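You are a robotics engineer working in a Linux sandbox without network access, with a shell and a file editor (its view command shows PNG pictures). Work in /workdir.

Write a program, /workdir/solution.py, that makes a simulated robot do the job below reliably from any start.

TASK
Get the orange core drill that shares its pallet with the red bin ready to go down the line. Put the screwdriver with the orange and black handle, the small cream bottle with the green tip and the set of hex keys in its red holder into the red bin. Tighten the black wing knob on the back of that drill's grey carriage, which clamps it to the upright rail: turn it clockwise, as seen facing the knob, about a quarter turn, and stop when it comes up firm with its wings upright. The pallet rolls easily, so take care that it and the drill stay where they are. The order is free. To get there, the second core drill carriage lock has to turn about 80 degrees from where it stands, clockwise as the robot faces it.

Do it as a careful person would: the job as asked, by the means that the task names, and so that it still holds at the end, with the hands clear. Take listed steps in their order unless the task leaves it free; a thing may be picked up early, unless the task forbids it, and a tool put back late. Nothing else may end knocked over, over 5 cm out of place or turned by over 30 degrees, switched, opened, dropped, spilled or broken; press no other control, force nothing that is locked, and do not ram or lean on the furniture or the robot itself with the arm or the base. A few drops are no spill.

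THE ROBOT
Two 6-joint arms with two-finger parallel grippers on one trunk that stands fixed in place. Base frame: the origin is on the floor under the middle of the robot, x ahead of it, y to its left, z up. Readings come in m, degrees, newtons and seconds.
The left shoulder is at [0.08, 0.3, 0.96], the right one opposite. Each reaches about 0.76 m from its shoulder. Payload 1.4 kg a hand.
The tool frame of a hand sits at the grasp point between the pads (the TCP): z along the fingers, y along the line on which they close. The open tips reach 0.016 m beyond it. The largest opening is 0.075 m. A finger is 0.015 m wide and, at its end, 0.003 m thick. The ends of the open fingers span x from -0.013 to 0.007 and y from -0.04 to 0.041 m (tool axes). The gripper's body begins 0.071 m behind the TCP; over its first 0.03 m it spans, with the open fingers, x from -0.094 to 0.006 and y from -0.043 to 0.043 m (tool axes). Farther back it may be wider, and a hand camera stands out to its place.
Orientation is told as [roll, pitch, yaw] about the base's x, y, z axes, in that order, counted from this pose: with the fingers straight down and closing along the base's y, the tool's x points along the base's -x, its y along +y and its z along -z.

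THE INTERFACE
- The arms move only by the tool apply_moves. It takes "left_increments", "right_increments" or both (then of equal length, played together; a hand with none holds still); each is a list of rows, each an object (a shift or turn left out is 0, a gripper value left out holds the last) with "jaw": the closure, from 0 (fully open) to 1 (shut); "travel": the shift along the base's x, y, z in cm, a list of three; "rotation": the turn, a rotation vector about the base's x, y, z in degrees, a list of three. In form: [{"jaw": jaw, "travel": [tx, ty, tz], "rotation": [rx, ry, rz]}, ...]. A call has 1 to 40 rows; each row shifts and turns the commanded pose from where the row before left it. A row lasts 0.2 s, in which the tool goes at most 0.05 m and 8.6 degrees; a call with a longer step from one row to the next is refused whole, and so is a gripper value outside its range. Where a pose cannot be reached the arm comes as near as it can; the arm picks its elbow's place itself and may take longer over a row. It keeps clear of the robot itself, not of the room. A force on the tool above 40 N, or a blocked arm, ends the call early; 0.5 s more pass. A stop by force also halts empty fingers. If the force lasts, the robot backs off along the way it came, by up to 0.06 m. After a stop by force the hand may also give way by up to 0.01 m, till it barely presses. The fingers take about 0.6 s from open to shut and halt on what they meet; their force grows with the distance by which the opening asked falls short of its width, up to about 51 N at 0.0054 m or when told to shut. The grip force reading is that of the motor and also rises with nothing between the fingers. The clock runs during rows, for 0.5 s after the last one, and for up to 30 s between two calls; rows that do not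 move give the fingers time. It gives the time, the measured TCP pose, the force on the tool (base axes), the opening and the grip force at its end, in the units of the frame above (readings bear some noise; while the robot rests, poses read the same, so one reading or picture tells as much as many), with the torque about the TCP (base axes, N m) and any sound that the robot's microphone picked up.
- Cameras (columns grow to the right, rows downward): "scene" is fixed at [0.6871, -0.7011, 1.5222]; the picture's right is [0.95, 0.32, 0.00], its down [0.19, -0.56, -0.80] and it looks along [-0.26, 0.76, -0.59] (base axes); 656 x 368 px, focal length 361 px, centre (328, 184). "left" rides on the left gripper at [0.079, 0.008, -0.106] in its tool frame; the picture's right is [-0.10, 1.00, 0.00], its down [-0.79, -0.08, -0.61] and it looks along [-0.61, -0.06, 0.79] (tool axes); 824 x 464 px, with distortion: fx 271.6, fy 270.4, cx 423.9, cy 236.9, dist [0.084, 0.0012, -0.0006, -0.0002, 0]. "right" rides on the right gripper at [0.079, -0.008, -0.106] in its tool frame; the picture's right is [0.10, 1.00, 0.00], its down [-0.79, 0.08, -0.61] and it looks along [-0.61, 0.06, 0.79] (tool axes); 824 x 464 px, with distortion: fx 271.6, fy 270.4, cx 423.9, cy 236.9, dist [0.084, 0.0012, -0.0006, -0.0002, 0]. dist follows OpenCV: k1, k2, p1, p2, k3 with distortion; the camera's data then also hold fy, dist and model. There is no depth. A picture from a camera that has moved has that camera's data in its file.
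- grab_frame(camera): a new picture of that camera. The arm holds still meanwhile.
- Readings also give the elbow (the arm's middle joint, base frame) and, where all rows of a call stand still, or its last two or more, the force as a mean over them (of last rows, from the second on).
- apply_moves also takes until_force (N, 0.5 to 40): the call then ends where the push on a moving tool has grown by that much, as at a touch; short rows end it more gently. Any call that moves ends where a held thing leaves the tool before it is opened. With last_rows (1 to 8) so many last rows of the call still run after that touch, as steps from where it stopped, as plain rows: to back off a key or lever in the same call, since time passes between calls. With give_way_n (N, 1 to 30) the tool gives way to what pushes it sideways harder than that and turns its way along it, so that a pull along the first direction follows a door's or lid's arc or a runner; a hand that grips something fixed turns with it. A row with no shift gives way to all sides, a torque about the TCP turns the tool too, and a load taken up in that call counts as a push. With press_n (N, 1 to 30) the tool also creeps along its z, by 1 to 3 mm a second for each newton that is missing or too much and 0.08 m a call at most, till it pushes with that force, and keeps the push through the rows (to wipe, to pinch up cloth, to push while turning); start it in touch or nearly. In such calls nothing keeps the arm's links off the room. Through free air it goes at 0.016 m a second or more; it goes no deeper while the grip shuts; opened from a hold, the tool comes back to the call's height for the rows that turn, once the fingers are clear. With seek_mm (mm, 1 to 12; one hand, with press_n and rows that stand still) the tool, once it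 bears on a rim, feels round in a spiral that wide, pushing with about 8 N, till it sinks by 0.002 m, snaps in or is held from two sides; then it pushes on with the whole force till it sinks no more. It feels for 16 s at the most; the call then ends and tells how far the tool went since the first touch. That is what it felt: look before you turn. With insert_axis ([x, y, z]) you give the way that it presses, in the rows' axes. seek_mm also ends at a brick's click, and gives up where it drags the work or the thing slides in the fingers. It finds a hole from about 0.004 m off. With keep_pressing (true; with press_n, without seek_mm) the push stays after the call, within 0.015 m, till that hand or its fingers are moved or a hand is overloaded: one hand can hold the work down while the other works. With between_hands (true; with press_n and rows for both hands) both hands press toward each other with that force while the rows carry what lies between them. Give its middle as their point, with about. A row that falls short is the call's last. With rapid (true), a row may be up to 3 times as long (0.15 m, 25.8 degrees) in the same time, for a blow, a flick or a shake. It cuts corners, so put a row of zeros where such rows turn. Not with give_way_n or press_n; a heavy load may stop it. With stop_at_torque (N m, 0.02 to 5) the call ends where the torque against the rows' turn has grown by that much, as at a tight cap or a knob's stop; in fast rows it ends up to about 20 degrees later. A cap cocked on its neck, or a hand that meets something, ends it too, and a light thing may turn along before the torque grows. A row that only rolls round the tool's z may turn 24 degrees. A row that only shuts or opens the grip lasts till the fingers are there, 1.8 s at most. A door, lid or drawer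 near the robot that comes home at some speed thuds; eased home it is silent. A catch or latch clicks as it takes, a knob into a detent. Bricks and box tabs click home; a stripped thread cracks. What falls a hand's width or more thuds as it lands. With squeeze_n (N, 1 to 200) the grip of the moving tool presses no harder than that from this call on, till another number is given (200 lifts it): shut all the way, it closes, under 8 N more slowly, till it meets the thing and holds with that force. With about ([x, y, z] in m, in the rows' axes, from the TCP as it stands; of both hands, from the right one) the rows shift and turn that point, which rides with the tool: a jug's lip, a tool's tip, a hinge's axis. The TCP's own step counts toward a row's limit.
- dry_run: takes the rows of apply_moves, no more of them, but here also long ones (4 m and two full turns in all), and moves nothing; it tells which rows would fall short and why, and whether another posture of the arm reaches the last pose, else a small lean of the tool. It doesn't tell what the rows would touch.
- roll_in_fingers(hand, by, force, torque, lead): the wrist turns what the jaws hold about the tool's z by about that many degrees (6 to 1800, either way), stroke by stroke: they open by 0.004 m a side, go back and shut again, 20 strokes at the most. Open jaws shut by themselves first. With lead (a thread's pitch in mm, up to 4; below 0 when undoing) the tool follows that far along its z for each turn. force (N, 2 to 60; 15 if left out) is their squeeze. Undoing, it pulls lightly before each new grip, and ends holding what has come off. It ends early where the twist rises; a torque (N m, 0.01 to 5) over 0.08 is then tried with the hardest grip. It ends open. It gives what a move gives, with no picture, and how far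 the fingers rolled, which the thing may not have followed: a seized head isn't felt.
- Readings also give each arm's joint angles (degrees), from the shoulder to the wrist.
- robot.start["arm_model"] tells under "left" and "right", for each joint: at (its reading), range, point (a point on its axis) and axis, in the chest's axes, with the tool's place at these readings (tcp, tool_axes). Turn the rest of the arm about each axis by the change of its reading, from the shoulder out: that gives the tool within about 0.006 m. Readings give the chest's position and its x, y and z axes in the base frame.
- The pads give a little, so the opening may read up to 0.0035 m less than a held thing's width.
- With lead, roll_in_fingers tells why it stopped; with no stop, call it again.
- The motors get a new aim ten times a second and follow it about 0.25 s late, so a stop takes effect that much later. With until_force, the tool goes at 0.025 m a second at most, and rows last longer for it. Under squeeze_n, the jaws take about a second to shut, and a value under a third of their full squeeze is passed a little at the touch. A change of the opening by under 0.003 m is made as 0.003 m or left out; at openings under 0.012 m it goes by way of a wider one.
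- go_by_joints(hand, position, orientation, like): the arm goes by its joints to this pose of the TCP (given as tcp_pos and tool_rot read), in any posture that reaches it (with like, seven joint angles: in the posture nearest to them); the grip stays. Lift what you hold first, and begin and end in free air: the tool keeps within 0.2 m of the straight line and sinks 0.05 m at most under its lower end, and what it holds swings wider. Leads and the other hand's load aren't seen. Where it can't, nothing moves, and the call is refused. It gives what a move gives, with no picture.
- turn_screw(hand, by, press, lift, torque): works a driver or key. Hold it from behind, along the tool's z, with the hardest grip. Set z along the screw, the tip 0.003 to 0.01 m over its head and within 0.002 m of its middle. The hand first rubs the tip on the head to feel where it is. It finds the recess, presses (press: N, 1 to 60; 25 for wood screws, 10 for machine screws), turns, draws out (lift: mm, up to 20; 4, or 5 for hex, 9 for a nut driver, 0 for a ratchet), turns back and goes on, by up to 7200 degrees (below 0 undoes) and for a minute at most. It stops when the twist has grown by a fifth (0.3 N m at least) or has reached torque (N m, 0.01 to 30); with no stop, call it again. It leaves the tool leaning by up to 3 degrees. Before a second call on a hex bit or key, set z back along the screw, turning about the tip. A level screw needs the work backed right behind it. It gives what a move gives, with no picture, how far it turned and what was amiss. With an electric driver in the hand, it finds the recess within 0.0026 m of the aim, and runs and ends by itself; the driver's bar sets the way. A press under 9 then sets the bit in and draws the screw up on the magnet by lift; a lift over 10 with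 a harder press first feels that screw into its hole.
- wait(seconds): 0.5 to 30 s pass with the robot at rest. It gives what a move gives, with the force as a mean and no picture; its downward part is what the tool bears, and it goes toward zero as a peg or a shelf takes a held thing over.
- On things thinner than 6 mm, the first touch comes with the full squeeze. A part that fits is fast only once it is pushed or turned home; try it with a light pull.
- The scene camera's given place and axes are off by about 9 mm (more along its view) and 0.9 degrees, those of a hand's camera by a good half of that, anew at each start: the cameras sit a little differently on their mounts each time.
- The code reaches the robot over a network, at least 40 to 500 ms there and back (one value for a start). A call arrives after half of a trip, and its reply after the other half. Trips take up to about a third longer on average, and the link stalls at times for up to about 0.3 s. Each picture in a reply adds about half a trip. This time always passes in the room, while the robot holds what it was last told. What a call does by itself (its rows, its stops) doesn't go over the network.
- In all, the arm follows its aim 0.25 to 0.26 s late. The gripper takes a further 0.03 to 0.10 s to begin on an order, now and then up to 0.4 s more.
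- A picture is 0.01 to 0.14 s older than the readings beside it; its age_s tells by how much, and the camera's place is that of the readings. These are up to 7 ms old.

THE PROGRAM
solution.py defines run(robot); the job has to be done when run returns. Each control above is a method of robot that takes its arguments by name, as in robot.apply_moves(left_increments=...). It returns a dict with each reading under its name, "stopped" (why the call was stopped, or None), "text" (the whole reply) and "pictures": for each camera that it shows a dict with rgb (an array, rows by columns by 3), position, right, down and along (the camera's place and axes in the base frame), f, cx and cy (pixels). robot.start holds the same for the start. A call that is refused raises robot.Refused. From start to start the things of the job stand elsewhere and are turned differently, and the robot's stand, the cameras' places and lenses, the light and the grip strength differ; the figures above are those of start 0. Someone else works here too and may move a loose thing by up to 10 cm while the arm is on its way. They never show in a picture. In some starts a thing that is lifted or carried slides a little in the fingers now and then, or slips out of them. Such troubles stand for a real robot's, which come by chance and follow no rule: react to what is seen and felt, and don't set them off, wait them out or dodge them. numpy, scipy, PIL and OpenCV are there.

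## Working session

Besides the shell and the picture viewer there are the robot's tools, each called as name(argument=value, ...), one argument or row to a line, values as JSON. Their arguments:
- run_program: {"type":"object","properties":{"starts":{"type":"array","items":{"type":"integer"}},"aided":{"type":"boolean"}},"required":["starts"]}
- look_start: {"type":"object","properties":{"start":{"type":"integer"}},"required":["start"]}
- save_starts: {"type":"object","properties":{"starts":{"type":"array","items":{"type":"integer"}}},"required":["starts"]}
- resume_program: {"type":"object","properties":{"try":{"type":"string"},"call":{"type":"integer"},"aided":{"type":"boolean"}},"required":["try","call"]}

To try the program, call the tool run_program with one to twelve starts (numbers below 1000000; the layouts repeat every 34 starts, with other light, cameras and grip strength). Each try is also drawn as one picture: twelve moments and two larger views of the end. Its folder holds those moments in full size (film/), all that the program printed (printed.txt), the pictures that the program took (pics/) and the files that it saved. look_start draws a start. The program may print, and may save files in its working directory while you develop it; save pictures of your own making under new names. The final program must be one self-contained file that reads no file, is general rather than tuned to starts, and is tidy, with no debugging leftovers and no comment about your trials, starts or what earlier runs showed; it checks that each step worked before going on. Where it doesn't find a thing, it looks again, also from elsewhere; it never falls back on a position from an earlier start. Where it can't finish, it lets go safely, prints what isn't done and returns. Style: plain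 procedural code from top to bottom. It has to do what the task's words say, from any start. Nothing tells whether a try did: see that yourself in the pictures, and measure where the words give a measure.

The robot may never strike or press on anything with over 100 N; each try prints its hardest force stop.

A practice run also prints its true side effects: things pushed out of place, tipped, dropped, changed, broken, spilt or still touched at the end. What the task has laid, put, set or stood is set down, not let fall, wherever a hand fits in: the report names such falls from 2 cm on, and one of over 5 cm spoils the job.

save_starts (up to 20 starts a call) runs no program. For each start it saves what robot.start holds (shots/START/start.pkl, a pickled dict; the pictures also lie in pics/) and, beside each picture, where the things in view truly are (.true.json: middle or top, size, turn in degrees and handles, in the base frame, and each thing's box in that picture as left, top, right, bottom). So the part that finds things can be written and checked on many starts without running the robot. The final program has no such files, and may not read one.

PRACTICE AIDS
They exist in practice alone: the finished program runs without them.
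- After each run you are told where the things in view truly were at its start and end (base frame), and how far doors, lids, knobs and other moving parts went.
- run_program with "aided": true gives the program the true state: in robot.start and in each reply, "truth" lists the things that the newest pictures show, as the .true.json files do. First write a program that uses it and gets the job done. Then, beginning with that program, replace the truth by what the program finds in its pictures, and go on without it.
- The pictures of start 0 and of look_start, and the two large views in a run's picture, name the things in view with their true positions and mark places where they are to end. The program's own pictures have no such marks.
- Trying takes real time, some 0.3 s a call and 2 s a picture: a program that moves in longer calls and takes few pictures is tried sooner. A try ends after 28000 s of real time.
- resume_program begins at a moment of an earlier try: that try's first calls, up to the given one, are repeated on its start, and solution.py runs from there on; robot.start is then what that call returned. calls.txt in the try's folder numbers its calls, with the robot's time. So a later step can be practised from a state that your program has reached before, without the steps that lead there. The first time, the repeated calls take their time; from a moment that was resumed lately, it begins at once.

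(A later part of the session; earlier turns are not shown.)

run_program(
  starts=[2006,2007,2008,2009,2010,2011,2012,2013,2014,2015,2016,2017],
)

```text
start 2006: the program ran to its end; ended at 382 s after 170 calls; force stops 0; side effects: none; picture: runs/025_start2006/film.png
truly, at the start (base frame, m): hex key set middle [0.468, -0.037, 0.734], turned 58.0 degrees; parts bin middle [0.555, 0.209, 0.755], turned -98.0 degrees; threadlock bottle middle [0.561, -0.041, 0.782], turned -147.0 degrees; cross screwdriver middle [0.491, -0.221, 0.735], turned 136.0 degrees; second core drill carriage lock middle [0.654, 0.008, 1.094], turned to 90.0 degrees (shut 0.0, open 180.0); conveyor roller middle [0.745, 0.285, 0.637], turned to -0.0 degrees (shut 0.0, open 360.0); conveyor roller middle [0.745, -0.34, 0.637], turned to 0.0 degrees (shut 0.0, open 360.0); conveyor roller middle [0.745, -0.215, 0.637], turned to -0.0 degrees (shut 0.0, open 360.0); conveyor roller middle [0.745, 0.412, 0.637], turned to -0.0 degrees (shut 0.0, open 360.0); conveyor roller middle [0.745, 0.16, 0.637], turned to -0.0 degrees (shut 0.0, open 360.0)
truly, at the end (base frame, m): hex key set middle [0.519, 0.211, 0.747], turned 42.0 degrees; parts bin middle [0.555, 0.209, 0.755], turned -98.0 degrees; threadlock bottle middle [0.614, 0.227, 0.786], turned -85.0 degrees; cross screwdriver middle [0.555, 0.212, 0.739], turned 140.0 degrees; second core drill carriage lock middle [0.654, 0.008, 1.093], turned to 180.0 degrees (shut 0.0, open 180.0); third core drill carriage lock middle [0.684, 0.669, 1.09], turned to 0.0 degrees (shut 0.0, open 180.0); core drill middle [0.8, 0.665, 1.13], turned -2.0 degrees
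truly, parts that move: second core drill carriage lock turns from 0 (shut) to 180 (open) degrees: 90 at the start, 90 to 180 on the way, 180 at the end; conveyor roller turns from 0 (shut) to 360 (open) degrees: -0 at the start, -0.3 to -0 on the way, -0.3 at the end; conveyor roller turns from 0 (shut) to 360 (open) degrees: 0 at the start, 0 to 0 on the way, 0 at the end; conveyor roller turns from 0 (shut) to 360 (open) degrees: -0 at the start, -0.3 to -0 on the way, -0.3 at the end; conveyor roller turns from 0 (shut) to 360 (open) degrees: -0 at the start, -0 to -0 on the way, -0 at the end; conveyor roller turns from 0 (shut) to 360 (open) degrees: -0 at the start, -0.3 to -0 on the way, -0.3 at the end; second core drill feed shaft turns from 0 (shut) to 360 (open) degrees: 1.3 at the start, 1.3 to 2.2 on the way, 2.2 at the end; second core drill switch turns from -25 (shut) to 25 (open) degrees: -25 at the start, -25 to -25 on the way, -25 at the end
Trying again: the place of the screwdriver has changed.

start 2007: the program ran to its end; ended at 365 s after 150 calls; force stops 0; side effects: none; picture: runs/025_start2007/film.png
truly, at the start (base frame, m): hex key set middle [0.418, -0.009, 0.734], turned -23.0 degrees; parts bin middle [0.532, 0.176, 0.755], turned -69.0 degrees; threadlock bottle middle [0.398, -0.204, 0.782], turned 2.0 degrees; cross screwdriver middle [0.413, -0.117, 0.735], turned 12.0 degrees; second core drill carriage lock middle [0.604, -0.042, 1.094], turned to 90.0 degrees (shut 0.0, open 180.0); conveyor roller middle [0.695, -0.265, 0.637], turned to -0.0 degrees (shut 0.0, open 360.0); conveyor roller middle [0.695, -0.39, 0.637], turned to 0.0 degrees (shut 0.0, open 360.0); conveyor roller middle [0.695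, 0.362, 0.637], turned to -0.0 degrees (shut 0.0, open 360.0); conveyor roller middle [0.695, 0.235, 0.637], turned to -0.0 degrees (shut 0.0, open 360.0); core drill middle [0.72, -0.04, 1.13], turned 1.0 degrees; conveyor roller middle [0.695, -0.14, 0.637], turned to -0.0 degrees (shut 0.0, open 360.0); second pallet turntable middle [0.695, -0.06, 0.708], turned to -0.0 degrees (shut 0.0, open 360.0); conveyor roller middle [0.695, 0.487, 0.637], turned to -0.0 degrees (shut 0.0, open 360.0); conveyor roller middle [0.695, 0.11, 0.637], turned to -0.0 degrees (shut 0.0, open 360.0); line pallet middle [0.695, -0.06, 0.672], turned 0.0 degrees; conveyor roller middle [0.695, -0.515, 0.637], turned to 0.0 degrees (shut 0.0, open 360.0)
truly, at the end (base frame, m): hex key set middle [0.514, 0.135, 0.738], turned 12.0 degrees; parts bin middle [0.532, 0.175, 0.755], turned -69.0 degrees; threadlock bottle middle [0.572, 0.203, 0.786], turned -2.0 degrees; cross screwdriver middle [0.536, 0.174, 0.739], turned -11.0 degrees; second core drill carriage lock middle [0.604, -0.042, 1.093], turned to 180.0 degrees (shut 0.0, open 180.0); third pallet turntable middle [0.695, 0.602, 0.708], turned to 0.0 degrees (shut 0.0, open 360.0); conveyor roller middle [0.695, -0.39, 0.637], turned to 0.0 degrees (shut 0.0, open 360.0); conveyor roller middle [0.695, -0.515, 0.637], turned to 0.0 degrees (shut 0.0, open 360.0); conveyor roller middle [0.695, 0.362, 0.637], turned to -0.0 degrees (shut 0.0, open 360.0)
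truly, parts that move: second core drill carriage lock turns from 0 (shut) to 180 (open) degrees: 90 at the start, 90 to 180 on the way, 180 at the end; conveyor roller turns from 0 (shut) to 360 (open) degrees: -0 at the start, -0.7 to -0 on the way, -0.7 at the end; conveyor roller turns from 0 (shut) to 360 (open) degrees: 0 at the start, 0 to 0 on the way, 0 at the end; conveyor roller turns from 0 (shut) to 360 (open) degrees: -0 at the start, -0 to -0 on the way, -0 at the end; conveyor roller turns from 0 (shut) to 360 (open) degrees: -0 at the start, -0.6 to -0 on the way, -0.6 at the end; conveyor roller turns from 0 (shut) to 360 (open) degrees: -0 at the start, -0.7 to -0 on the way, -0.7 at the end; second pallet turntable turns from 0 (shut) to 360 (open) degrees: -0 at the start, -0 to 0.1 on the way, 0.1 at the end; conveyor roller turns from 0 (shut) to 360 (open) degrees: -0 at the start, -0 to -0 on the way, -0 at the end
Trying again: the left arm was stopped.
Trying again: the hex keys slipped out.

start 2008: the program ran to its end; ended at 280 s after 136 calls; force stops 0; side effects: none; picture: runs/025_start2008/film.png
truly, at the start (base frame, m): hex key set middle [0.598, -0.003, 0.734], turned -24.0 degrees; parts bin middle [0.558, 0.133, 0.755], turned -91.0 degrees; threadlock bottle middle [0.495, -0.013, 0.782], turned 129.0 degrees; cross screwdriver middle [0.536, -0.22, 0.735], turned 118.0 degrees; second core drill carriage lock middle [0.704, -0.042, 1.094], turned to 90.0 degrees (shut 0.0, open 180.0)
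truly, at the end (base frame, m): hex key set middle [0.517, 0.137, 0.745], turned -93.0 degrees; parts bin middle [0.558, 0.133, 0.755], turned -91.0 degrees; threadlock bottle middle [0.615, 0.153, 0.786], turned 56.0 degrees; cross screwdriver middle [0.563, 0.141, 0.739], turned 148.0 degrees; second core drill carriage lock middle [0.704, -0.042, 1.093], turned to 180.0 degrees (shut 0.0, open 180.0)
truly, parts that move: second core drill carriage lock turns from 0 (shut) to 180 (open) degrees: 90 at the start, 90 to 180 on the way, 180 at the end; second core drill feed shaft turns from 0 (shut) to 360 (open) degrees: 1.3 at the start, 1.3 to 2.4 on the way, 2.4 at the end; second core drill switch turns from -25 (shut) to 25 (open) degrees: -25 at the start, -25 to -25 on the way, -25 at the end; second core drill carriage slides from 0 (shut) to 256 (open) mm: -0.3 at the start, -0.6 to -0.3 on the way, -0.6 at the end; second pallet turntable turns from 0 (shut) to 360 (open) degrees: -0 at the start, -0 to -0 on the way, 0 at the end; third core drill carriage lock turns from 0 (shut) to 180 (open) degrees: 0 at the start, 0 to 0 on the way, 0 at the end; conveyor roller turns from 0 (shut) to 360 (open) degrees: -0 at the start, -0.1 to -0 on the way, -0.1 at the end; second core drill spindle turns from 0 (shut) to 360 (open) degrees: 0 at the start, 0 to 0 on the way, -0 at the end

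start 2009: the program ran to its end; ended at 268 s after 117 calls; force stops 0; side effects: none; picture: runs/025_start2009/film.png
truly, at the start (base frame, m): hex key set middle [0.533, -0.119, 0.734], turned -171.0 degrees; parts bin middle [0.581, 0.091, 0.755], turned -11.0 degrees; threadlock bottle middle [0.673, -0.11, 0.782], turned -19.0 degrees; cross screwdriver middle [0.646, -0.32, 0.735], turned -5.0 degrees; second core drill carriage lock middle [0.704, -0.092, 1.094], turned to 90.0 degrees (shut 0.0, open 180.0)
truly, at the end (base frame, m): hex key set middle [0.591, 0.144, 0.747], turned -169.0 degrees; parts bin middle [0.582, 0.092, 0.755], turned -11.0 degrees; threadlock bottle middle [0.563, 0.05, 0.786], turned 42.0 degrees; cross screwdriver middle [0.589, 0.103, 0.739], turned 111.0 degrees; second core drill carriage lock middle [0.704, -0.091, 1.093], turned to 180.0 degrees (shut 0.0, open 180.0); third core drill carriage lock middle [0.734, 0.569, 1.09], turned to 0.0 degrees (shut 0.0, open 180.0)
truly, parts that move: second core drill carriage lock turns from 0 (shut) to 180 (open) degrees: 90 at the start, 90 to 180 on the way, 180 at the end; second core drill feed shaft turns from 0 (shut) to 360 (open) degrees: 1.3 at the start, 1.3 to 2.3 on the way, 2.3 at the end; second core drill switch turns from -25 (shut) to 25 (open) degrees: -25 at the start, -25 to -25 on the way, -25 at the end; second core drill carriage slides from 0 (shut) to 256 (open) mm: -0.3 at the start, -0.6 to -0.3 on the way, -0.6 at the end; second pallet turntable turns from 0 (shut) to 360 (open) degrees: -0 at the start, -0.2 to -0 on the way, -0.2 at the end; conveyor roller turns from 0 (shut) to 360 (open) degrees: -0 at the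 start, -0 to 1.2 on the way, 1.2 at the end; conveyor roller turns from 0 (shut) to 360 (open) degrees: -0 at the start, -0 to 1.2 on the way, 1.2 at the end; third core drill carriage lock turns from 0 (shut) to 180 (open) degrees: 0 at the start, 0 to 0 on the way, 0 at the end

start 2010: the program ran to its end; ended at 349 s after 147 calls; force stops 0; side effects: none; picture: runs/025_start2010/film.png
truly, at the start (base frame, m): hex key set middle [0.539, 0.037, 0.734], turned 68.0 degrees; parts bin middle [0.585, 0.217, 0.755], turned 113.0 degrees; threadlock bottle middle [0.682, 0.028, 0.782], turned -58.0 degrees; cross screwdriver middle [0.584, -0.153, 0.735], turned -28.0 degrees; second core drill carriage lock middle [0.704, 0.008, 1.094], turned to 90.0 degrees (shut 0.0, open 180.0)
truly, at the end (base frame, m): hex key set middle [0.625, 0.232, 0.746], turned 119.0 degrees; parts bin middle [0.585, 0.217, 0.755], turned 113.0 degrees; threadlock bottle middle [0.541, 0.215, 0.786], turned -109.0 degrees; cross screwdriver middle [0.589, 0.223, 0.739], turned 53.0 degrees; second core drill carriage lock middle [0.704, 0.008, 1.093], turned to 180.0 degrees (shut 0.0, open 180.0)
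truly, parts that move: second core drill carriage lock turns from 0 (shut) to 180 (open) degrees: 90 at the start, 90 to 180 on the way, 180 at the end; second core drill feed shaft turns from 0 (shut) to 360 (open) degrees: 1.3 at the start, 1.3 to 2.4 on the way, 2.4 at the end; second core drill switch turns from -25 (shut) to 25 (open) degrees: -25 at the start, -25 to -25 on the way, -25 at the end; second core drill carriage slides from 0 (shut) to 256 (open) mm: -0.3 at the start, -0.6 to -0.3 on the way, -0.6 at the end; second pallet turntable turns from 0 (shut) to 360 (open) degrees: -0 at the start, -0 to -0 on the way, 0 at the end; conveyor roller turns from 0 (shut) to 360 (open) degrees: -0 at the start, -0 to -0 on the way, -0 at the end; second core drill water valve turns from 0 (shut) to 80 (open) degrees: 0 at the start, 0 to 0.1 on the way, 0.1 at the end; conveyor roller turns from 0 (shut) to 360 (open) degrees: -0 at the start, -0.1 to -0 on the way, -0.1 at the end
Trying again: the place of the hex keys has changed.

start 2011: the program ran to its end; ended at 262 s after 121 calls; force stops 0; side effects: none; picture: runs/025_start2011/film.png
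truly, at the start (base frame, m): hex key set middle [0.568, -0.038, 0.734], turned 75.0 degrees; parts bin middle [0.507, 0.126, 0.755], turned 98.0 degrees; threadlock bottle middle [0.499, -0.018, 0.782], turned -175.0 degrees; cross screwdriver middle [0.582, -0.28, 0.735], turned 78.0 degrees; second core drill carriage lock middle [0.654, -0.042, 1.094], turned to 90.0 degrees (shut 0.0, open 180.0); conveyor roller middle [0.745, -0.265, 0.637], turned to -0.0 degrees (shut 0.0, open 360.0); conveyor roller middle [0.745, 0.362, 0.637], turned to -0.0 degrees (shut 0.0, open 360.0); conveyor roller middle [0.745, 0.235, 0.637], turned to -0.0 degrees (shut 0.0, open 360.0); conveyor roller middle [0.745, -0.39, 0.637], turned to 0.0 degrees (shut 0.0, open 360.0); core drill middle [0.77, -0.04, 1.13], turned 1.0 degrees
truly, at the end (base frame, m): hex key set middle [0.481, 0.094, 0.738], turned -4.0 degrees; parts bin middle [0.507, 0.126, 0.755], turned 98.0 degrees; threadlock bottle middle [0.554, 0.153, 0.786], turned 103.0 degrees; cross screwdriver middle [0.509, 0.13, 0.739], turned -22.0 degrees; second core drill carriage lock middle [0.654, -0.042, 1.093], turned to 180.0 degrees (shut 0.0, open 180.0)
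truly, parts that move: second core drill carriage lock turns from 0 (shut) to 180 (open) degrees: 90 at the start, 90 to 180 on the way, 180 at the end; conveyor roller turns from 0 (shut) to 360 (open) degrees: -0 at the start, -0 to 0.3 on the way, 0.3 at the end; conveyor roller turns from 0 (shut) to 360 (open) degrees: -0 at the start, -0 to -0 on the way, -0 at the end; conveyor roller turns from 0 (shut) to 360 (open) degrees: -0 at the start, -0 to 0.3 on the way, 0.2 at the end; conveyor roller turns from 0 (shut) to 360 (open) degrees: 0 at the start, 0 to 0 on the way, 0 at the end; second core drill feed shaft turns from 0 (shut) to 360 (open) degrees: 1.3 at the start, 1.3 to 2.3 on the way, 2.3 at the end; second core drill carriage slides from 0 (shut) to 256 (open) mm: -0.3 at the start, -0.6 to -0.3 on the way, -0.6 at the end; second core drill switch turns from -25 (shut) to 25 (open) degrees: -25 at the start, -25 to -25 on the way, -25 at the end

start 2012: the program ran to its end; ended at 437 s after 191 calls; force stops 0; side effects: none; picture: runs/025_start2012/film.png
truly, at the start (base frame, m): hex key set middle [0.436, -0.056, 0.734], turned 18.0 degrees; parts bin middle [0.643, 0.132, 0.755], turned 71.0 degrees; threadlock bottle middle [0.611, -0.129, 0.782], turned 108.0 degrees; cross screwdriver middle [0.555, -0.278, 0.735], turned 144.0 degrees; second core drill carriage lock middle [0.654, -0.092, 1.094], turned to 90.0 degrees (shut 0.0, open 180.0); core drill middle [0.77, -0.09, 1.13], turned 1.0 degrees; conveyor roller middle [0.745, -0.315, 0.637], turned to -0.0 degrees (shut 0.0, open 360.0); conveyor roller middle [0.745, 0.312, 0.637], turned to -0.0 degrees (shut 0.0, open 360.0); second pallet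 turntable middle [0.745, -0.11, 0.708], turned to -0.0 degrees (shut 0.0, open 360.0); conveyor roller middle [0.745, -0.19, 0.637], turned to -0.0 degrees (shut 0.0, open 360.0); conveyor roller middle [0.745, 0.185, 0.637], turned to -0.0 degrees (shut 0.0, open 360.0); line pallet middle [0.745, -0.11, 0.672], turned 0.0 degrees; conveyor roller middle [0.745, 0.437, 0.637], turned to -0.0 degrees (shut 0.0, open 360.0); conveyor roller middle [0.745, -0.44, 0.637], turned to 0.0 degrees (shut 0.0, open 360.0)
truly, at the end (base frame, m): hex key set middle [0.671, 0.097, 0.751], turned -31.0 degrees; parts bin middle [0.643, 0.132, 0.755], turned 71.0 degrees; threadlock bottle middle [0.613, 0.162, 0.786], turned 131.0 degrees; cross screwdriver middle [0.647, 0.127, 0.739], turned 14.0 degrees; second core drill carriage lock middle [0.654, -0.092, 1.093], turned to 180.0 degrees (shut 0.0, open 180.0); core drill middle [0.8, 0.565, 1.13], turned -2.0 degrees; third pallet turntable middle [0.745, 0.552, 0.708], turned to -0.0 degrees (shut 0.0, open 360.0)
truly, parts that move: second core drill carriage lock turns from 0 (shut) to 180 (open) degrees: 90 at the start, 90 to 180 on the way, 180 at the end; conveyor roller turns from 0 (shut) to 360 (open) degrees: -0 at the start, -0.1 to -0 on the way, -0 at the end; conveyor roller turns from 0 (shut) to 360 (open) degrees: -0 at the start, -0 to -0 on the way, -0 at the end; second pallet turntable turns from 0 (shut) to 360 (open) degrees: -0 at the start, -0 to -0 on the way, 0 at the end; conveyor roller turns from 0 (shut) to 360 (open) degrees: -0 at the start, -0.1 to -0 on the way, -0 at the end; conveyor roller turns from 0 (shut) to 360 (open) degrees: -0 at the start, -0.1 to -0 on the way, -0.1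 at the end; conveyor roller turns from 0 (shut) to 360 (open) degrees: -0 at the start, -0 to -0 on the way, -0 at the end; conveyor roller turns from 0 (shut) to 360 (open) degrees: 0 at the start, 0 to 0 on the way, 0 at the end
Trying again: the place of the hex keys has changed.

start 2013: the program ran to its end; ended at 296 s after 138 calls; force stops 0; side effects: none; picture: runs/025_start2013/film.png
truly, at the start (base frame, m): hex key set middle [0.57, -0.01, 0.734], turned 0.0 degrees; parts bin middle [0.544, 0.129, 0.755], turned 69.0 degrees; threadlock bottle middle [0.639, -0.065, 0.782], turned -14.0 degrees; cross screwdriver middle [0.583, -0.25, 0.735], turned 125.0 degrees; second core drill carriage lock middle [0.704, -0.042, 1.094], turned to 90.0 degrees (shut 0.0, open 180.0)
truly, at the end (base frame, m): hex key set middle [0.586, 0.114, 0.747], turned -77.0 degrees; parts bin middle [0.544, 0.129, 0.755], turned 69.0 degrees; threadlock bottle middle [0.519, 0.174, 0.786], turned 32.0 degrees; cross screwdriver middle [0.557, 0.129, 0.739], turned 12.0 degrees; second core drill carriage lock middle [0.704, -0.042, 1.093], turned to 180.0 degrees (shut 0.0, open 180.0)
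truly, parts that move: second core drill carriage lock turns from 0 (shut) to 180 (open) degrees: 90 at the start, 90 to 180 on the way, 180 at the end; second core drill feed shaft turns from 0 (shut) to 360 (open) degrees: 1.3 at the start, 1.3 to 2.4 on the way, 2.4 at the end; second core drill switch turns from -25 (shut) to 25 (open) degrees: -25 at the start, -25 to -25 on the way, -25 at the end; second core drill carriage slides from 0 (shut) to 256 (open) mm: -0.3 at the start, -0.6 to -0.3 on the way, -0.6 at the end; second core drill water valve turns from 0 (shut) to 80 (open) degrees: 0 at the start, 0 to 0.1 on the way, 0.1 at the end; second pallet turntable turns from 0 (shut) to 360 (open) degrees: -0 at the start, -0.1 to -0 on the way, -0.1 at the end; third core drill carriage lock turns from 0 (shut) to 180 (open) degrees: 0 at the start, 0 to 0 on the way, 0 at the end; second core drill spindle turns from 0 (shut) to 360 (open) degrees: 0 at the start, 0 to 0 on the way, -0 at the end

start 2014: the program ran to its end; ended at 490 s after 190 calls; force stops 0; side effects: none; picture: runs/025_start2014/film.png
truly, at the start (base frame, m): hex key set middle [0.567, -0.098, 0.734], turned 70.0 degrees; parts bin middle [0.486, 0.087, 0.755], turned -80.0 degrees; threadlock bottle middle [0.488, -0.081, 0.782], turned -138.0 degrees; cross screwdriver middle [0.501, -0.296, 0.735], turned -115.0 degrees; second core drill carriage lock middle [0.654, -0.092, 1.094], turned to 90.0 degrees (shut 0.0, open 180.0); core drill middle [0.77, -0.09, 1.13], turned 1.0 degrees; conveyor roller middle [0.745, -0.315, 0.637], turned to -0.0 degrees (shut 0.0, open 360.0); conveyor roller middle [0.745, 0.312, 0.637], turned to -0.0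 degrees (shut 0.0, open 360.0); second pallet turntable middle [0.745, -0.11, 0.708], turned to -0.0 degrees (shut 0.0, open 360.0); conveyor roller middle [0.745, -0.19, 0.637], turned to -0.0 degrees (shut 0.0, open 360.0); conveyor roller middle [0.745, 0.185, 0.637], turned to -0.0 degrees (shut 0.0, open 360.0); conveyor roller middle [0.745, -0.44, 0.637], turned to 0.0 degrees (shut 0.0, open 360.0); conveyor roller middle [0.745, 0.437, 0.637], turned to -0.0 degrees (shut 0.0, open 360.0)
truly, at the end (base frame, m): hex key set middle [0.502, 0.053, 0.742], turned -7.0 degrees; parts bin middle [0.486, 0.086, 0.755], turned -80.0 degrees; threadlock bottle middle [0.531, 0.125, 0.786], turned 178.0 degrees; cross screwdriver middle [0.485, 0.087, 0.739], turned -19.0 degrees; second core drill carriage lock middle [0.654, -0.092, 1.093], turned to 180.0 degrees (shut 0.0, open 180.0); third pallet turntable middle [0.745, 0.552, 0.708], turned to -0.0 degrees (shut 0.0, open 360.0)
truly, parts that move: second core drill carriage lock turns from 0 (shut) to 180 (open) degrees: 90 at the start, 90 to 180 on the way, 180 at the end; conveyor roller turns from 0 (shut) to 360 (open) degrees: -0 at the start, -0 to 0.2 on the way, 0 at the end; conveyor roller turns from 0 (shut) to 360 (open) degrees: -0 at the start, -0 to -0 on the way, -0 at the end; second pallet turntable turns from 0 (shut) to 360 (open) degrees: -0 at the start, -0 to -0 on the way, 0 at the end; conveyor roller turns from 0 (shut) to 360 (open) degrees: -0 at the start, -1 to 0.2 on the way, -1 at the end; conveyor roller turns from 0 (shut) to 360 (open) degrees: -0 at the start, -1 to 0.2 on the way, -1 at the end; conveyor roller turns from 0 (shut) to 360 (open) degrees: 0 at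 the start, 0 to 0 on the way, 0 at the end; conveyor roller turns from 0 (shut) to 360 (open) degrees: -0 at the start, -0 to -0 on the way, -0 at the end
Trying again: the place of the hex keys has changed.
Trying again: something was in the way of the bottle.
Trying again: something was in the way of the bottle.

start 2015: the program ran to its end; ended at 290 s after 137 calls; force stops 0; side effects: none; picture: runs/025_start2015/film.png
truly, at the start (base frame, m): hex key set middle [0.687, 0.031, 0.734], turned 87.0 degrees; parts bin middle [0.525, 0.132, 0.755], turned -164.0 degrees; threadlock bottle middle [0.674, -0.089, 0.782], turned 70.0 degrees; cross screwdriver middle [0.492, -0.226, 0.735], turned -64.0 degrees; second core drill carriage lock middle [0.704, -0.042, 1.094], turned to 90.0 degrees (shut 0.0, open 180.0)
truly, at the end (base frame, m): hex key set middle [0.518, 0.174, 0.746], turned -163.0 degrees; parts bin middle [0.525, 0.131, 0.755], turned -164.0 degrees; threadlock bottle middle [0.524, 0.088, 0.786], turned 70.0 degrees; cross screwdriver middle [0.522, 0.139, 0.739], turned 141.0 degrees; second core drill carriage lock middle [0.704, -0.042, 1.093], turned to 180.0 degrees (shut 0.0, open 180.0)
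truly, parts that move: second core drill carriage lock turns from 0 (shut) to 180 (open) degrees: 90 at the start, 90 to 180 on the way, 180 at the end; second core drill feed shaft turns from 0 (shut) to 360 (open) degrees: 1.3 at the start, 1.3 to 2.5 on the way, 2.5 at the end; second core drill switch turns from -25 (shut) to 25 (open) degrees: -25 at the start, -25 to -25 on the way, -25 at the end; second core drill carriage slides from 0 (shut) to 256 (open) mm: -0.3 at the start, -0.6 to -0.3 on the way, -0.6 at the end; second pallet turntable turns from 0 (shut) to 360 (open) degrees: -0 at the start, -0 to 0.1 on the way, 0.1 at the end; conveyor roller turns from 0 (shut) to 360 (open) degrees: -0 at the start, -0.4 to -0 on the way, -0.3 at the end; conveyor roller turns from 0 (shut) to 360 (open) degrees: -0 at the start, -0.4 to -0 on the way, -0.3 at the end; third core drill carriage lock turns from 0 (shut) to 180 (open) degrees: 0 at the start, 0 to 0 on the way, 0 at the end

start 2016: the program ran to its end; ended at 324 s after 160 calls; force stops 0; side effects: none; picture: runs/025_start2016/film.png
truly, at the start (base frame, m): hex key set middle [0.546, 0.02, 0.734], turned 153.0 degrees; parts bin middle [0.587, 0.208, 0.755], turned 141.0 degrees; threadlock bottle middle [0.59, -0.13, 0.782], turned -121.0 degrees; cross screwdriver middle [0.651, -0.145, 0.735], turned -92.0 degrees; second core drill carriage lock middle [0.704, 0.008, 1.094], turned to 90.0 degrees (shut 0.0, open 180.0)
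truly, at the end (base frame, m): hex key set middle [0.617, 0.239, 0.745], turned 159.0 degrees; parts bin middle [0.587, 0.209, 0.755], turned 141.0 degrees; threadlock bottle middle [0.58, 0.156, 0.786], turned -70.0 degrees; cross screwdriver middle [0.59, 0.21, 0.739], turned 18.0 degrees; second core drill carriage lock middle [0.704, 0.009, 1.093], turned to 180.0 degrees (shut 0.0, open 180.0)
truly, parts that move: second core drill carriage lock turns from 0 (shut) to 180 (open) degrees: 90 at the start, 90 to 180 on the way, 180 at the end; second core drill feed shaft turns from 0 (shut) to 360 (open) degrees: 1.3 at the start, 1.3 to 2.3 on the way, 2.3 at the end; second core drill switch turns from -25 (shut) to 25 (open) degrees: -25 at the start, -25 to -25 on the way, -25 at the end; second core drill carriage slides from 0 (shut) to 256 (open) mm: -0.3 at the start, -0.5 to -0.3 on the way, -0.5 at the end; second pallet turntable turns from 0 (shut) to 360 (open) degrees: -0 at the start, -0.1 to -0 on the way, -0.1 at the end; second core drill water valve turns from 0 (shut) to 80 (open) degrees: 0 at the start, 0 to 0.1 on the way, 0.1 at the end; third core drill carriage lock turns from 0 (shut) to 180 (open) degrees: 0 at the start, 0 to 0 on the way, 0 at the end; second core drill spindle turns from 0 (shut) to 360 (open) degrees: 0 at the start, 0 to 0 on the way, -0 at the end

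start 2017: the program ran to its end; ended at 262 s after 118 calls; force stops 0; side effects: none; picture: runs/025_start2017/film.png
truly, at the start (base frame, m): hex key set middle [0.64, -0.052, 0.734], turned -96.0 degrees; parts bin middle [0.559, 0.118, 0.755], turned -93.0 degrees; threadlock bottle middle [0.482, -0.044, 0.782], turned -155.0 degrees; cross screwdriver middle [0.603, -0.183, 0.735], turned -162.0 degrees; second core drill carriage lock middle [0.704, -0.042, 1.094], turned to 90.0 degrees (shut 0.0, open 180.0)
truly, at the end (base frame, m): hex key set middle [0.534, 0.137, 0.748], turned -161.0 degrees; parts bin middle [0.559, 0.118, 0.755], turned -93.0 degrees; threadlock bottle middle [0.538, 0.086, 0.786], turned 138.0 degrees; cross screwdriver middle [0.568, 0.123, 0.74], turned 142.0 degrees; second core drill carriage lock middle [0.704, -0.042, 1.093], turned to 180.0 degrees (shut 0.0, open 180.0)
truly, parts that move: second core drill carriage lock turns from 0 (shut) to 180 (open) degrees: 90 at the start, 90 to 180 on the way, 180 at the end; second core drill feed shaft turns from 0 (shut) to 360 (open) degrees: 1.3 at the start, 1.3 to 2.3 on the way, 2.3 at the end; second core drill switch turns from -25 (shut) to 25 (open) degrees: -25 at the start, -25 to -25 on the way, -25 at the end; second core drill carriage slides from 0 (shut) to 256 (open) mm: -0.3 at the start, -0.5 to -0.3 on the way, -0.5 at the end; second pallet turntable turns from 0 (shut) to 360 (open) degrees: -0 at the start, -0.1 to -0 on the way, -0.1 at the end; third core drill carriage lock turns from 0 (shut) to 180 (open) degrees: 0 at the start, 0 to 0 on the way, 0 at the end; second core drill spindle turns from 0 (shut) to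 360 (open) degrees: 0 at the start, 0 to 0 on the way, -0 at the end; conveyor roller turns from 0 (shut) to 360 (open) degrees: 0.2 at the start, 0.2 to 0.3 on the way, 0.3 at the end
```

```bash
cd /workdir; cat > dev/endcheck.py <<'E'
# stdin lines: start binx biny binturn | hex x y z | bottle x y z | screwdriver x y z turn
import sys,numpy as np
for l in sys.stdin:
    s,bx,by,bt,hx,hy,hz,ox,oy,oz,sx,sy,sz,st=map(float,l.split()); a=np.radians(bt+90); R=np.array([[np.cos(a),np.sin(a)],[-np.sin(a),np.cos(a)]])
    f=lambda x,y:(R@[x-bx,y-by]*1000).round().astype(int)
    d=0.102*np.array([np.cos(np.radians(st)),np.sin(np.radians(st))])
    pts=[f(hx,hy),f(ox,oy),f(sx+d[0],sy+d[1]),f(sx-d[0],sy-d[1])]
    print(int(s),*pts,'inside' if all((abs(p)<=[98,68]).all() for p in pts) and hz<.77 and sz<.75 and oz<.79 else 'CHECK')
E
python dev/endcheck.py <<'E'
2006 .555 .209 -98 .519 .211 .747 .614 .227 .786 .555 .212 .739 140
2007 .532 .175 -69 .514 .135 .738 .572 .203 .786 .536 .174 .739 -11
2008 .558 .133 -91 .517 .137 .745 .615 .153 .786 .563 .141 .739 148
2009 .582 .092 -11 .591 .144 .747 .563 .05 .786 .589 .103 .739 111
2010 .585 .217 113 .625 .232 .746 .541 .215 .786 .589 .223 .739 53
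2011 .507 .126 98 .481 .094 .738 .554 .153 .786 .509 .13 .739 -22
2012 .643 .132 71 .671 .097 .751 .613 .162 .786 .647 .127 .739 14
2013 .544 .129 69 .586 .114 .747 .519 .174 .786 .557 .129 .739 12
2014 .486 .086 -80 .502 .053 .742 .531 .125 .786 .485 .087 .739 -19
2015 .525 .131 -164 .518 .174 .746 .524 .088 .786 .522 .139 .739 141
2016 .587 .209 141 .617 .239 .745 .58 .156 .786 .59 .21 .739 18
2017 .559 .118 -93 .534 .137 .748 .538 .086 .786 .568 .123 .74 142
E
```

```text
2006 [-36  -3] [56 26] [-87  57] [ 86 -51] inside
2007 [-31 -31] [47 12] [ 90 -56] [-83  52] inside
2008 [-41   3] [57 21] [-83  61] [ 92 -44] inside
2009 [53  1] [-45  11] [99 49] [-74 -59] CHECK
2010 [-43   2] [ 41 -15] [-94 -55] [82 47] inside
2011 [30 28] [-50 -20] [-91  47] [ 86 -55] inside
2012 [-38  24] [ 38 -19] [-91 -52] [80 59] inside
2013 [-45  -1] [ 39 -33] [-98 -60] [73 51] inside
2014 [ 10 -35] [51 31] [ 88 -48] [-90  51] inside
2015 [-43   5] [ 41 -13] [-92 -59] [75 58] inside
2016 [-42   4] [46 28] [-88  57] [ 83 -54] inside
2017 [-26  18] [-19 -33] [-75  64] [ 92 -53] inside
```

View /workdir/runs/025_start2014/film.png

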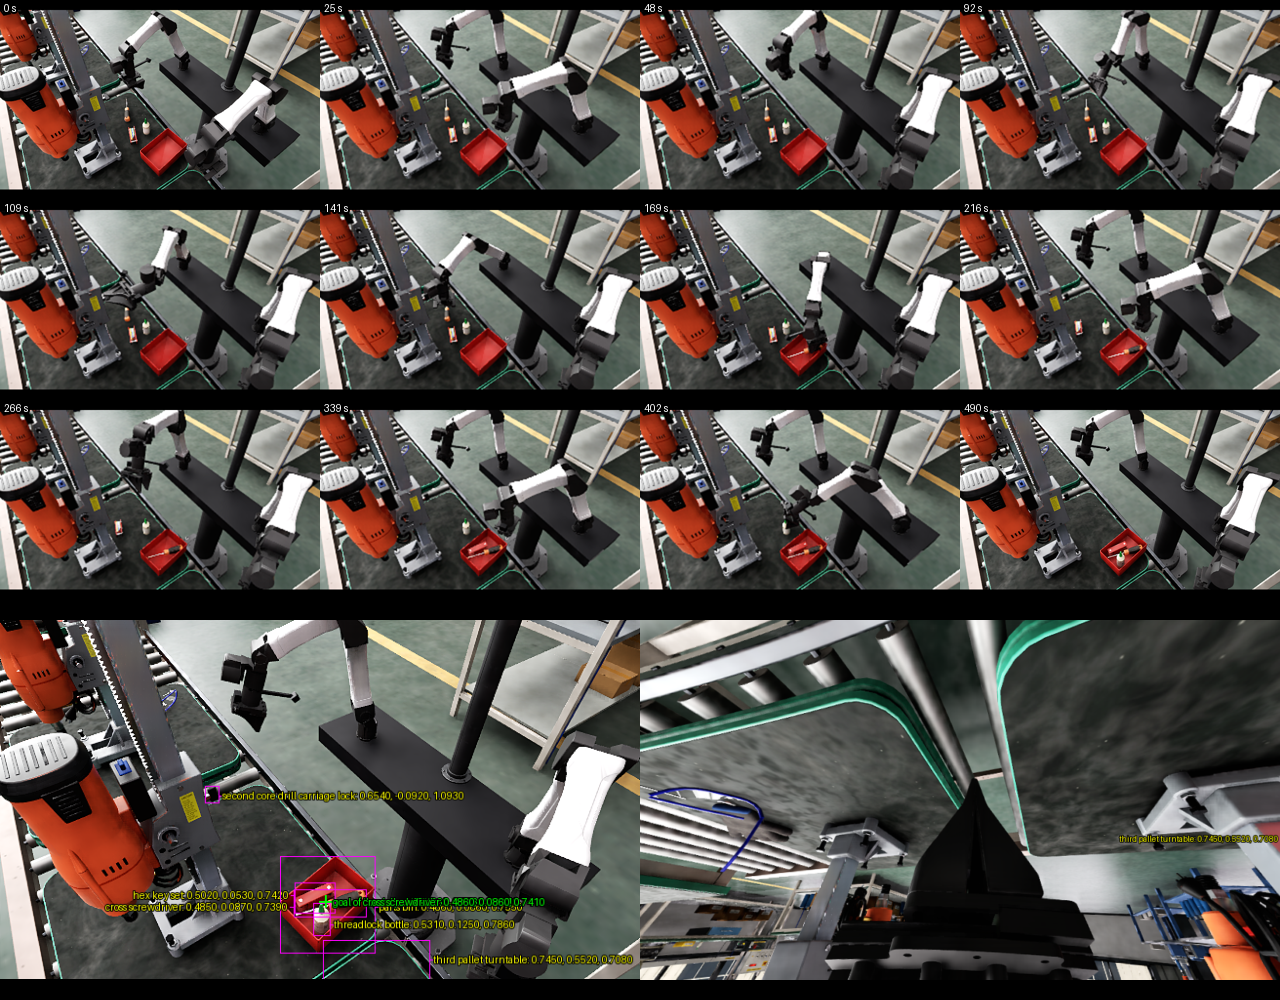

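```bash
cd /workdir; ls runs/025_start2009/film | tail -4; python - <<'E'
import cv2
im=cv2.imread('runs/025_start2009/film.png'); c=im[620:980,0:640]; cv2.imwrite('out/c.png',cv2.resize(c[150:360,150:480],None,fx=3,fy=3,interpolation=cv2.INTER_CUBIC))
E
```

```text
08_174s.png
09_206s.png
10_234s.png
11_268s.png
```

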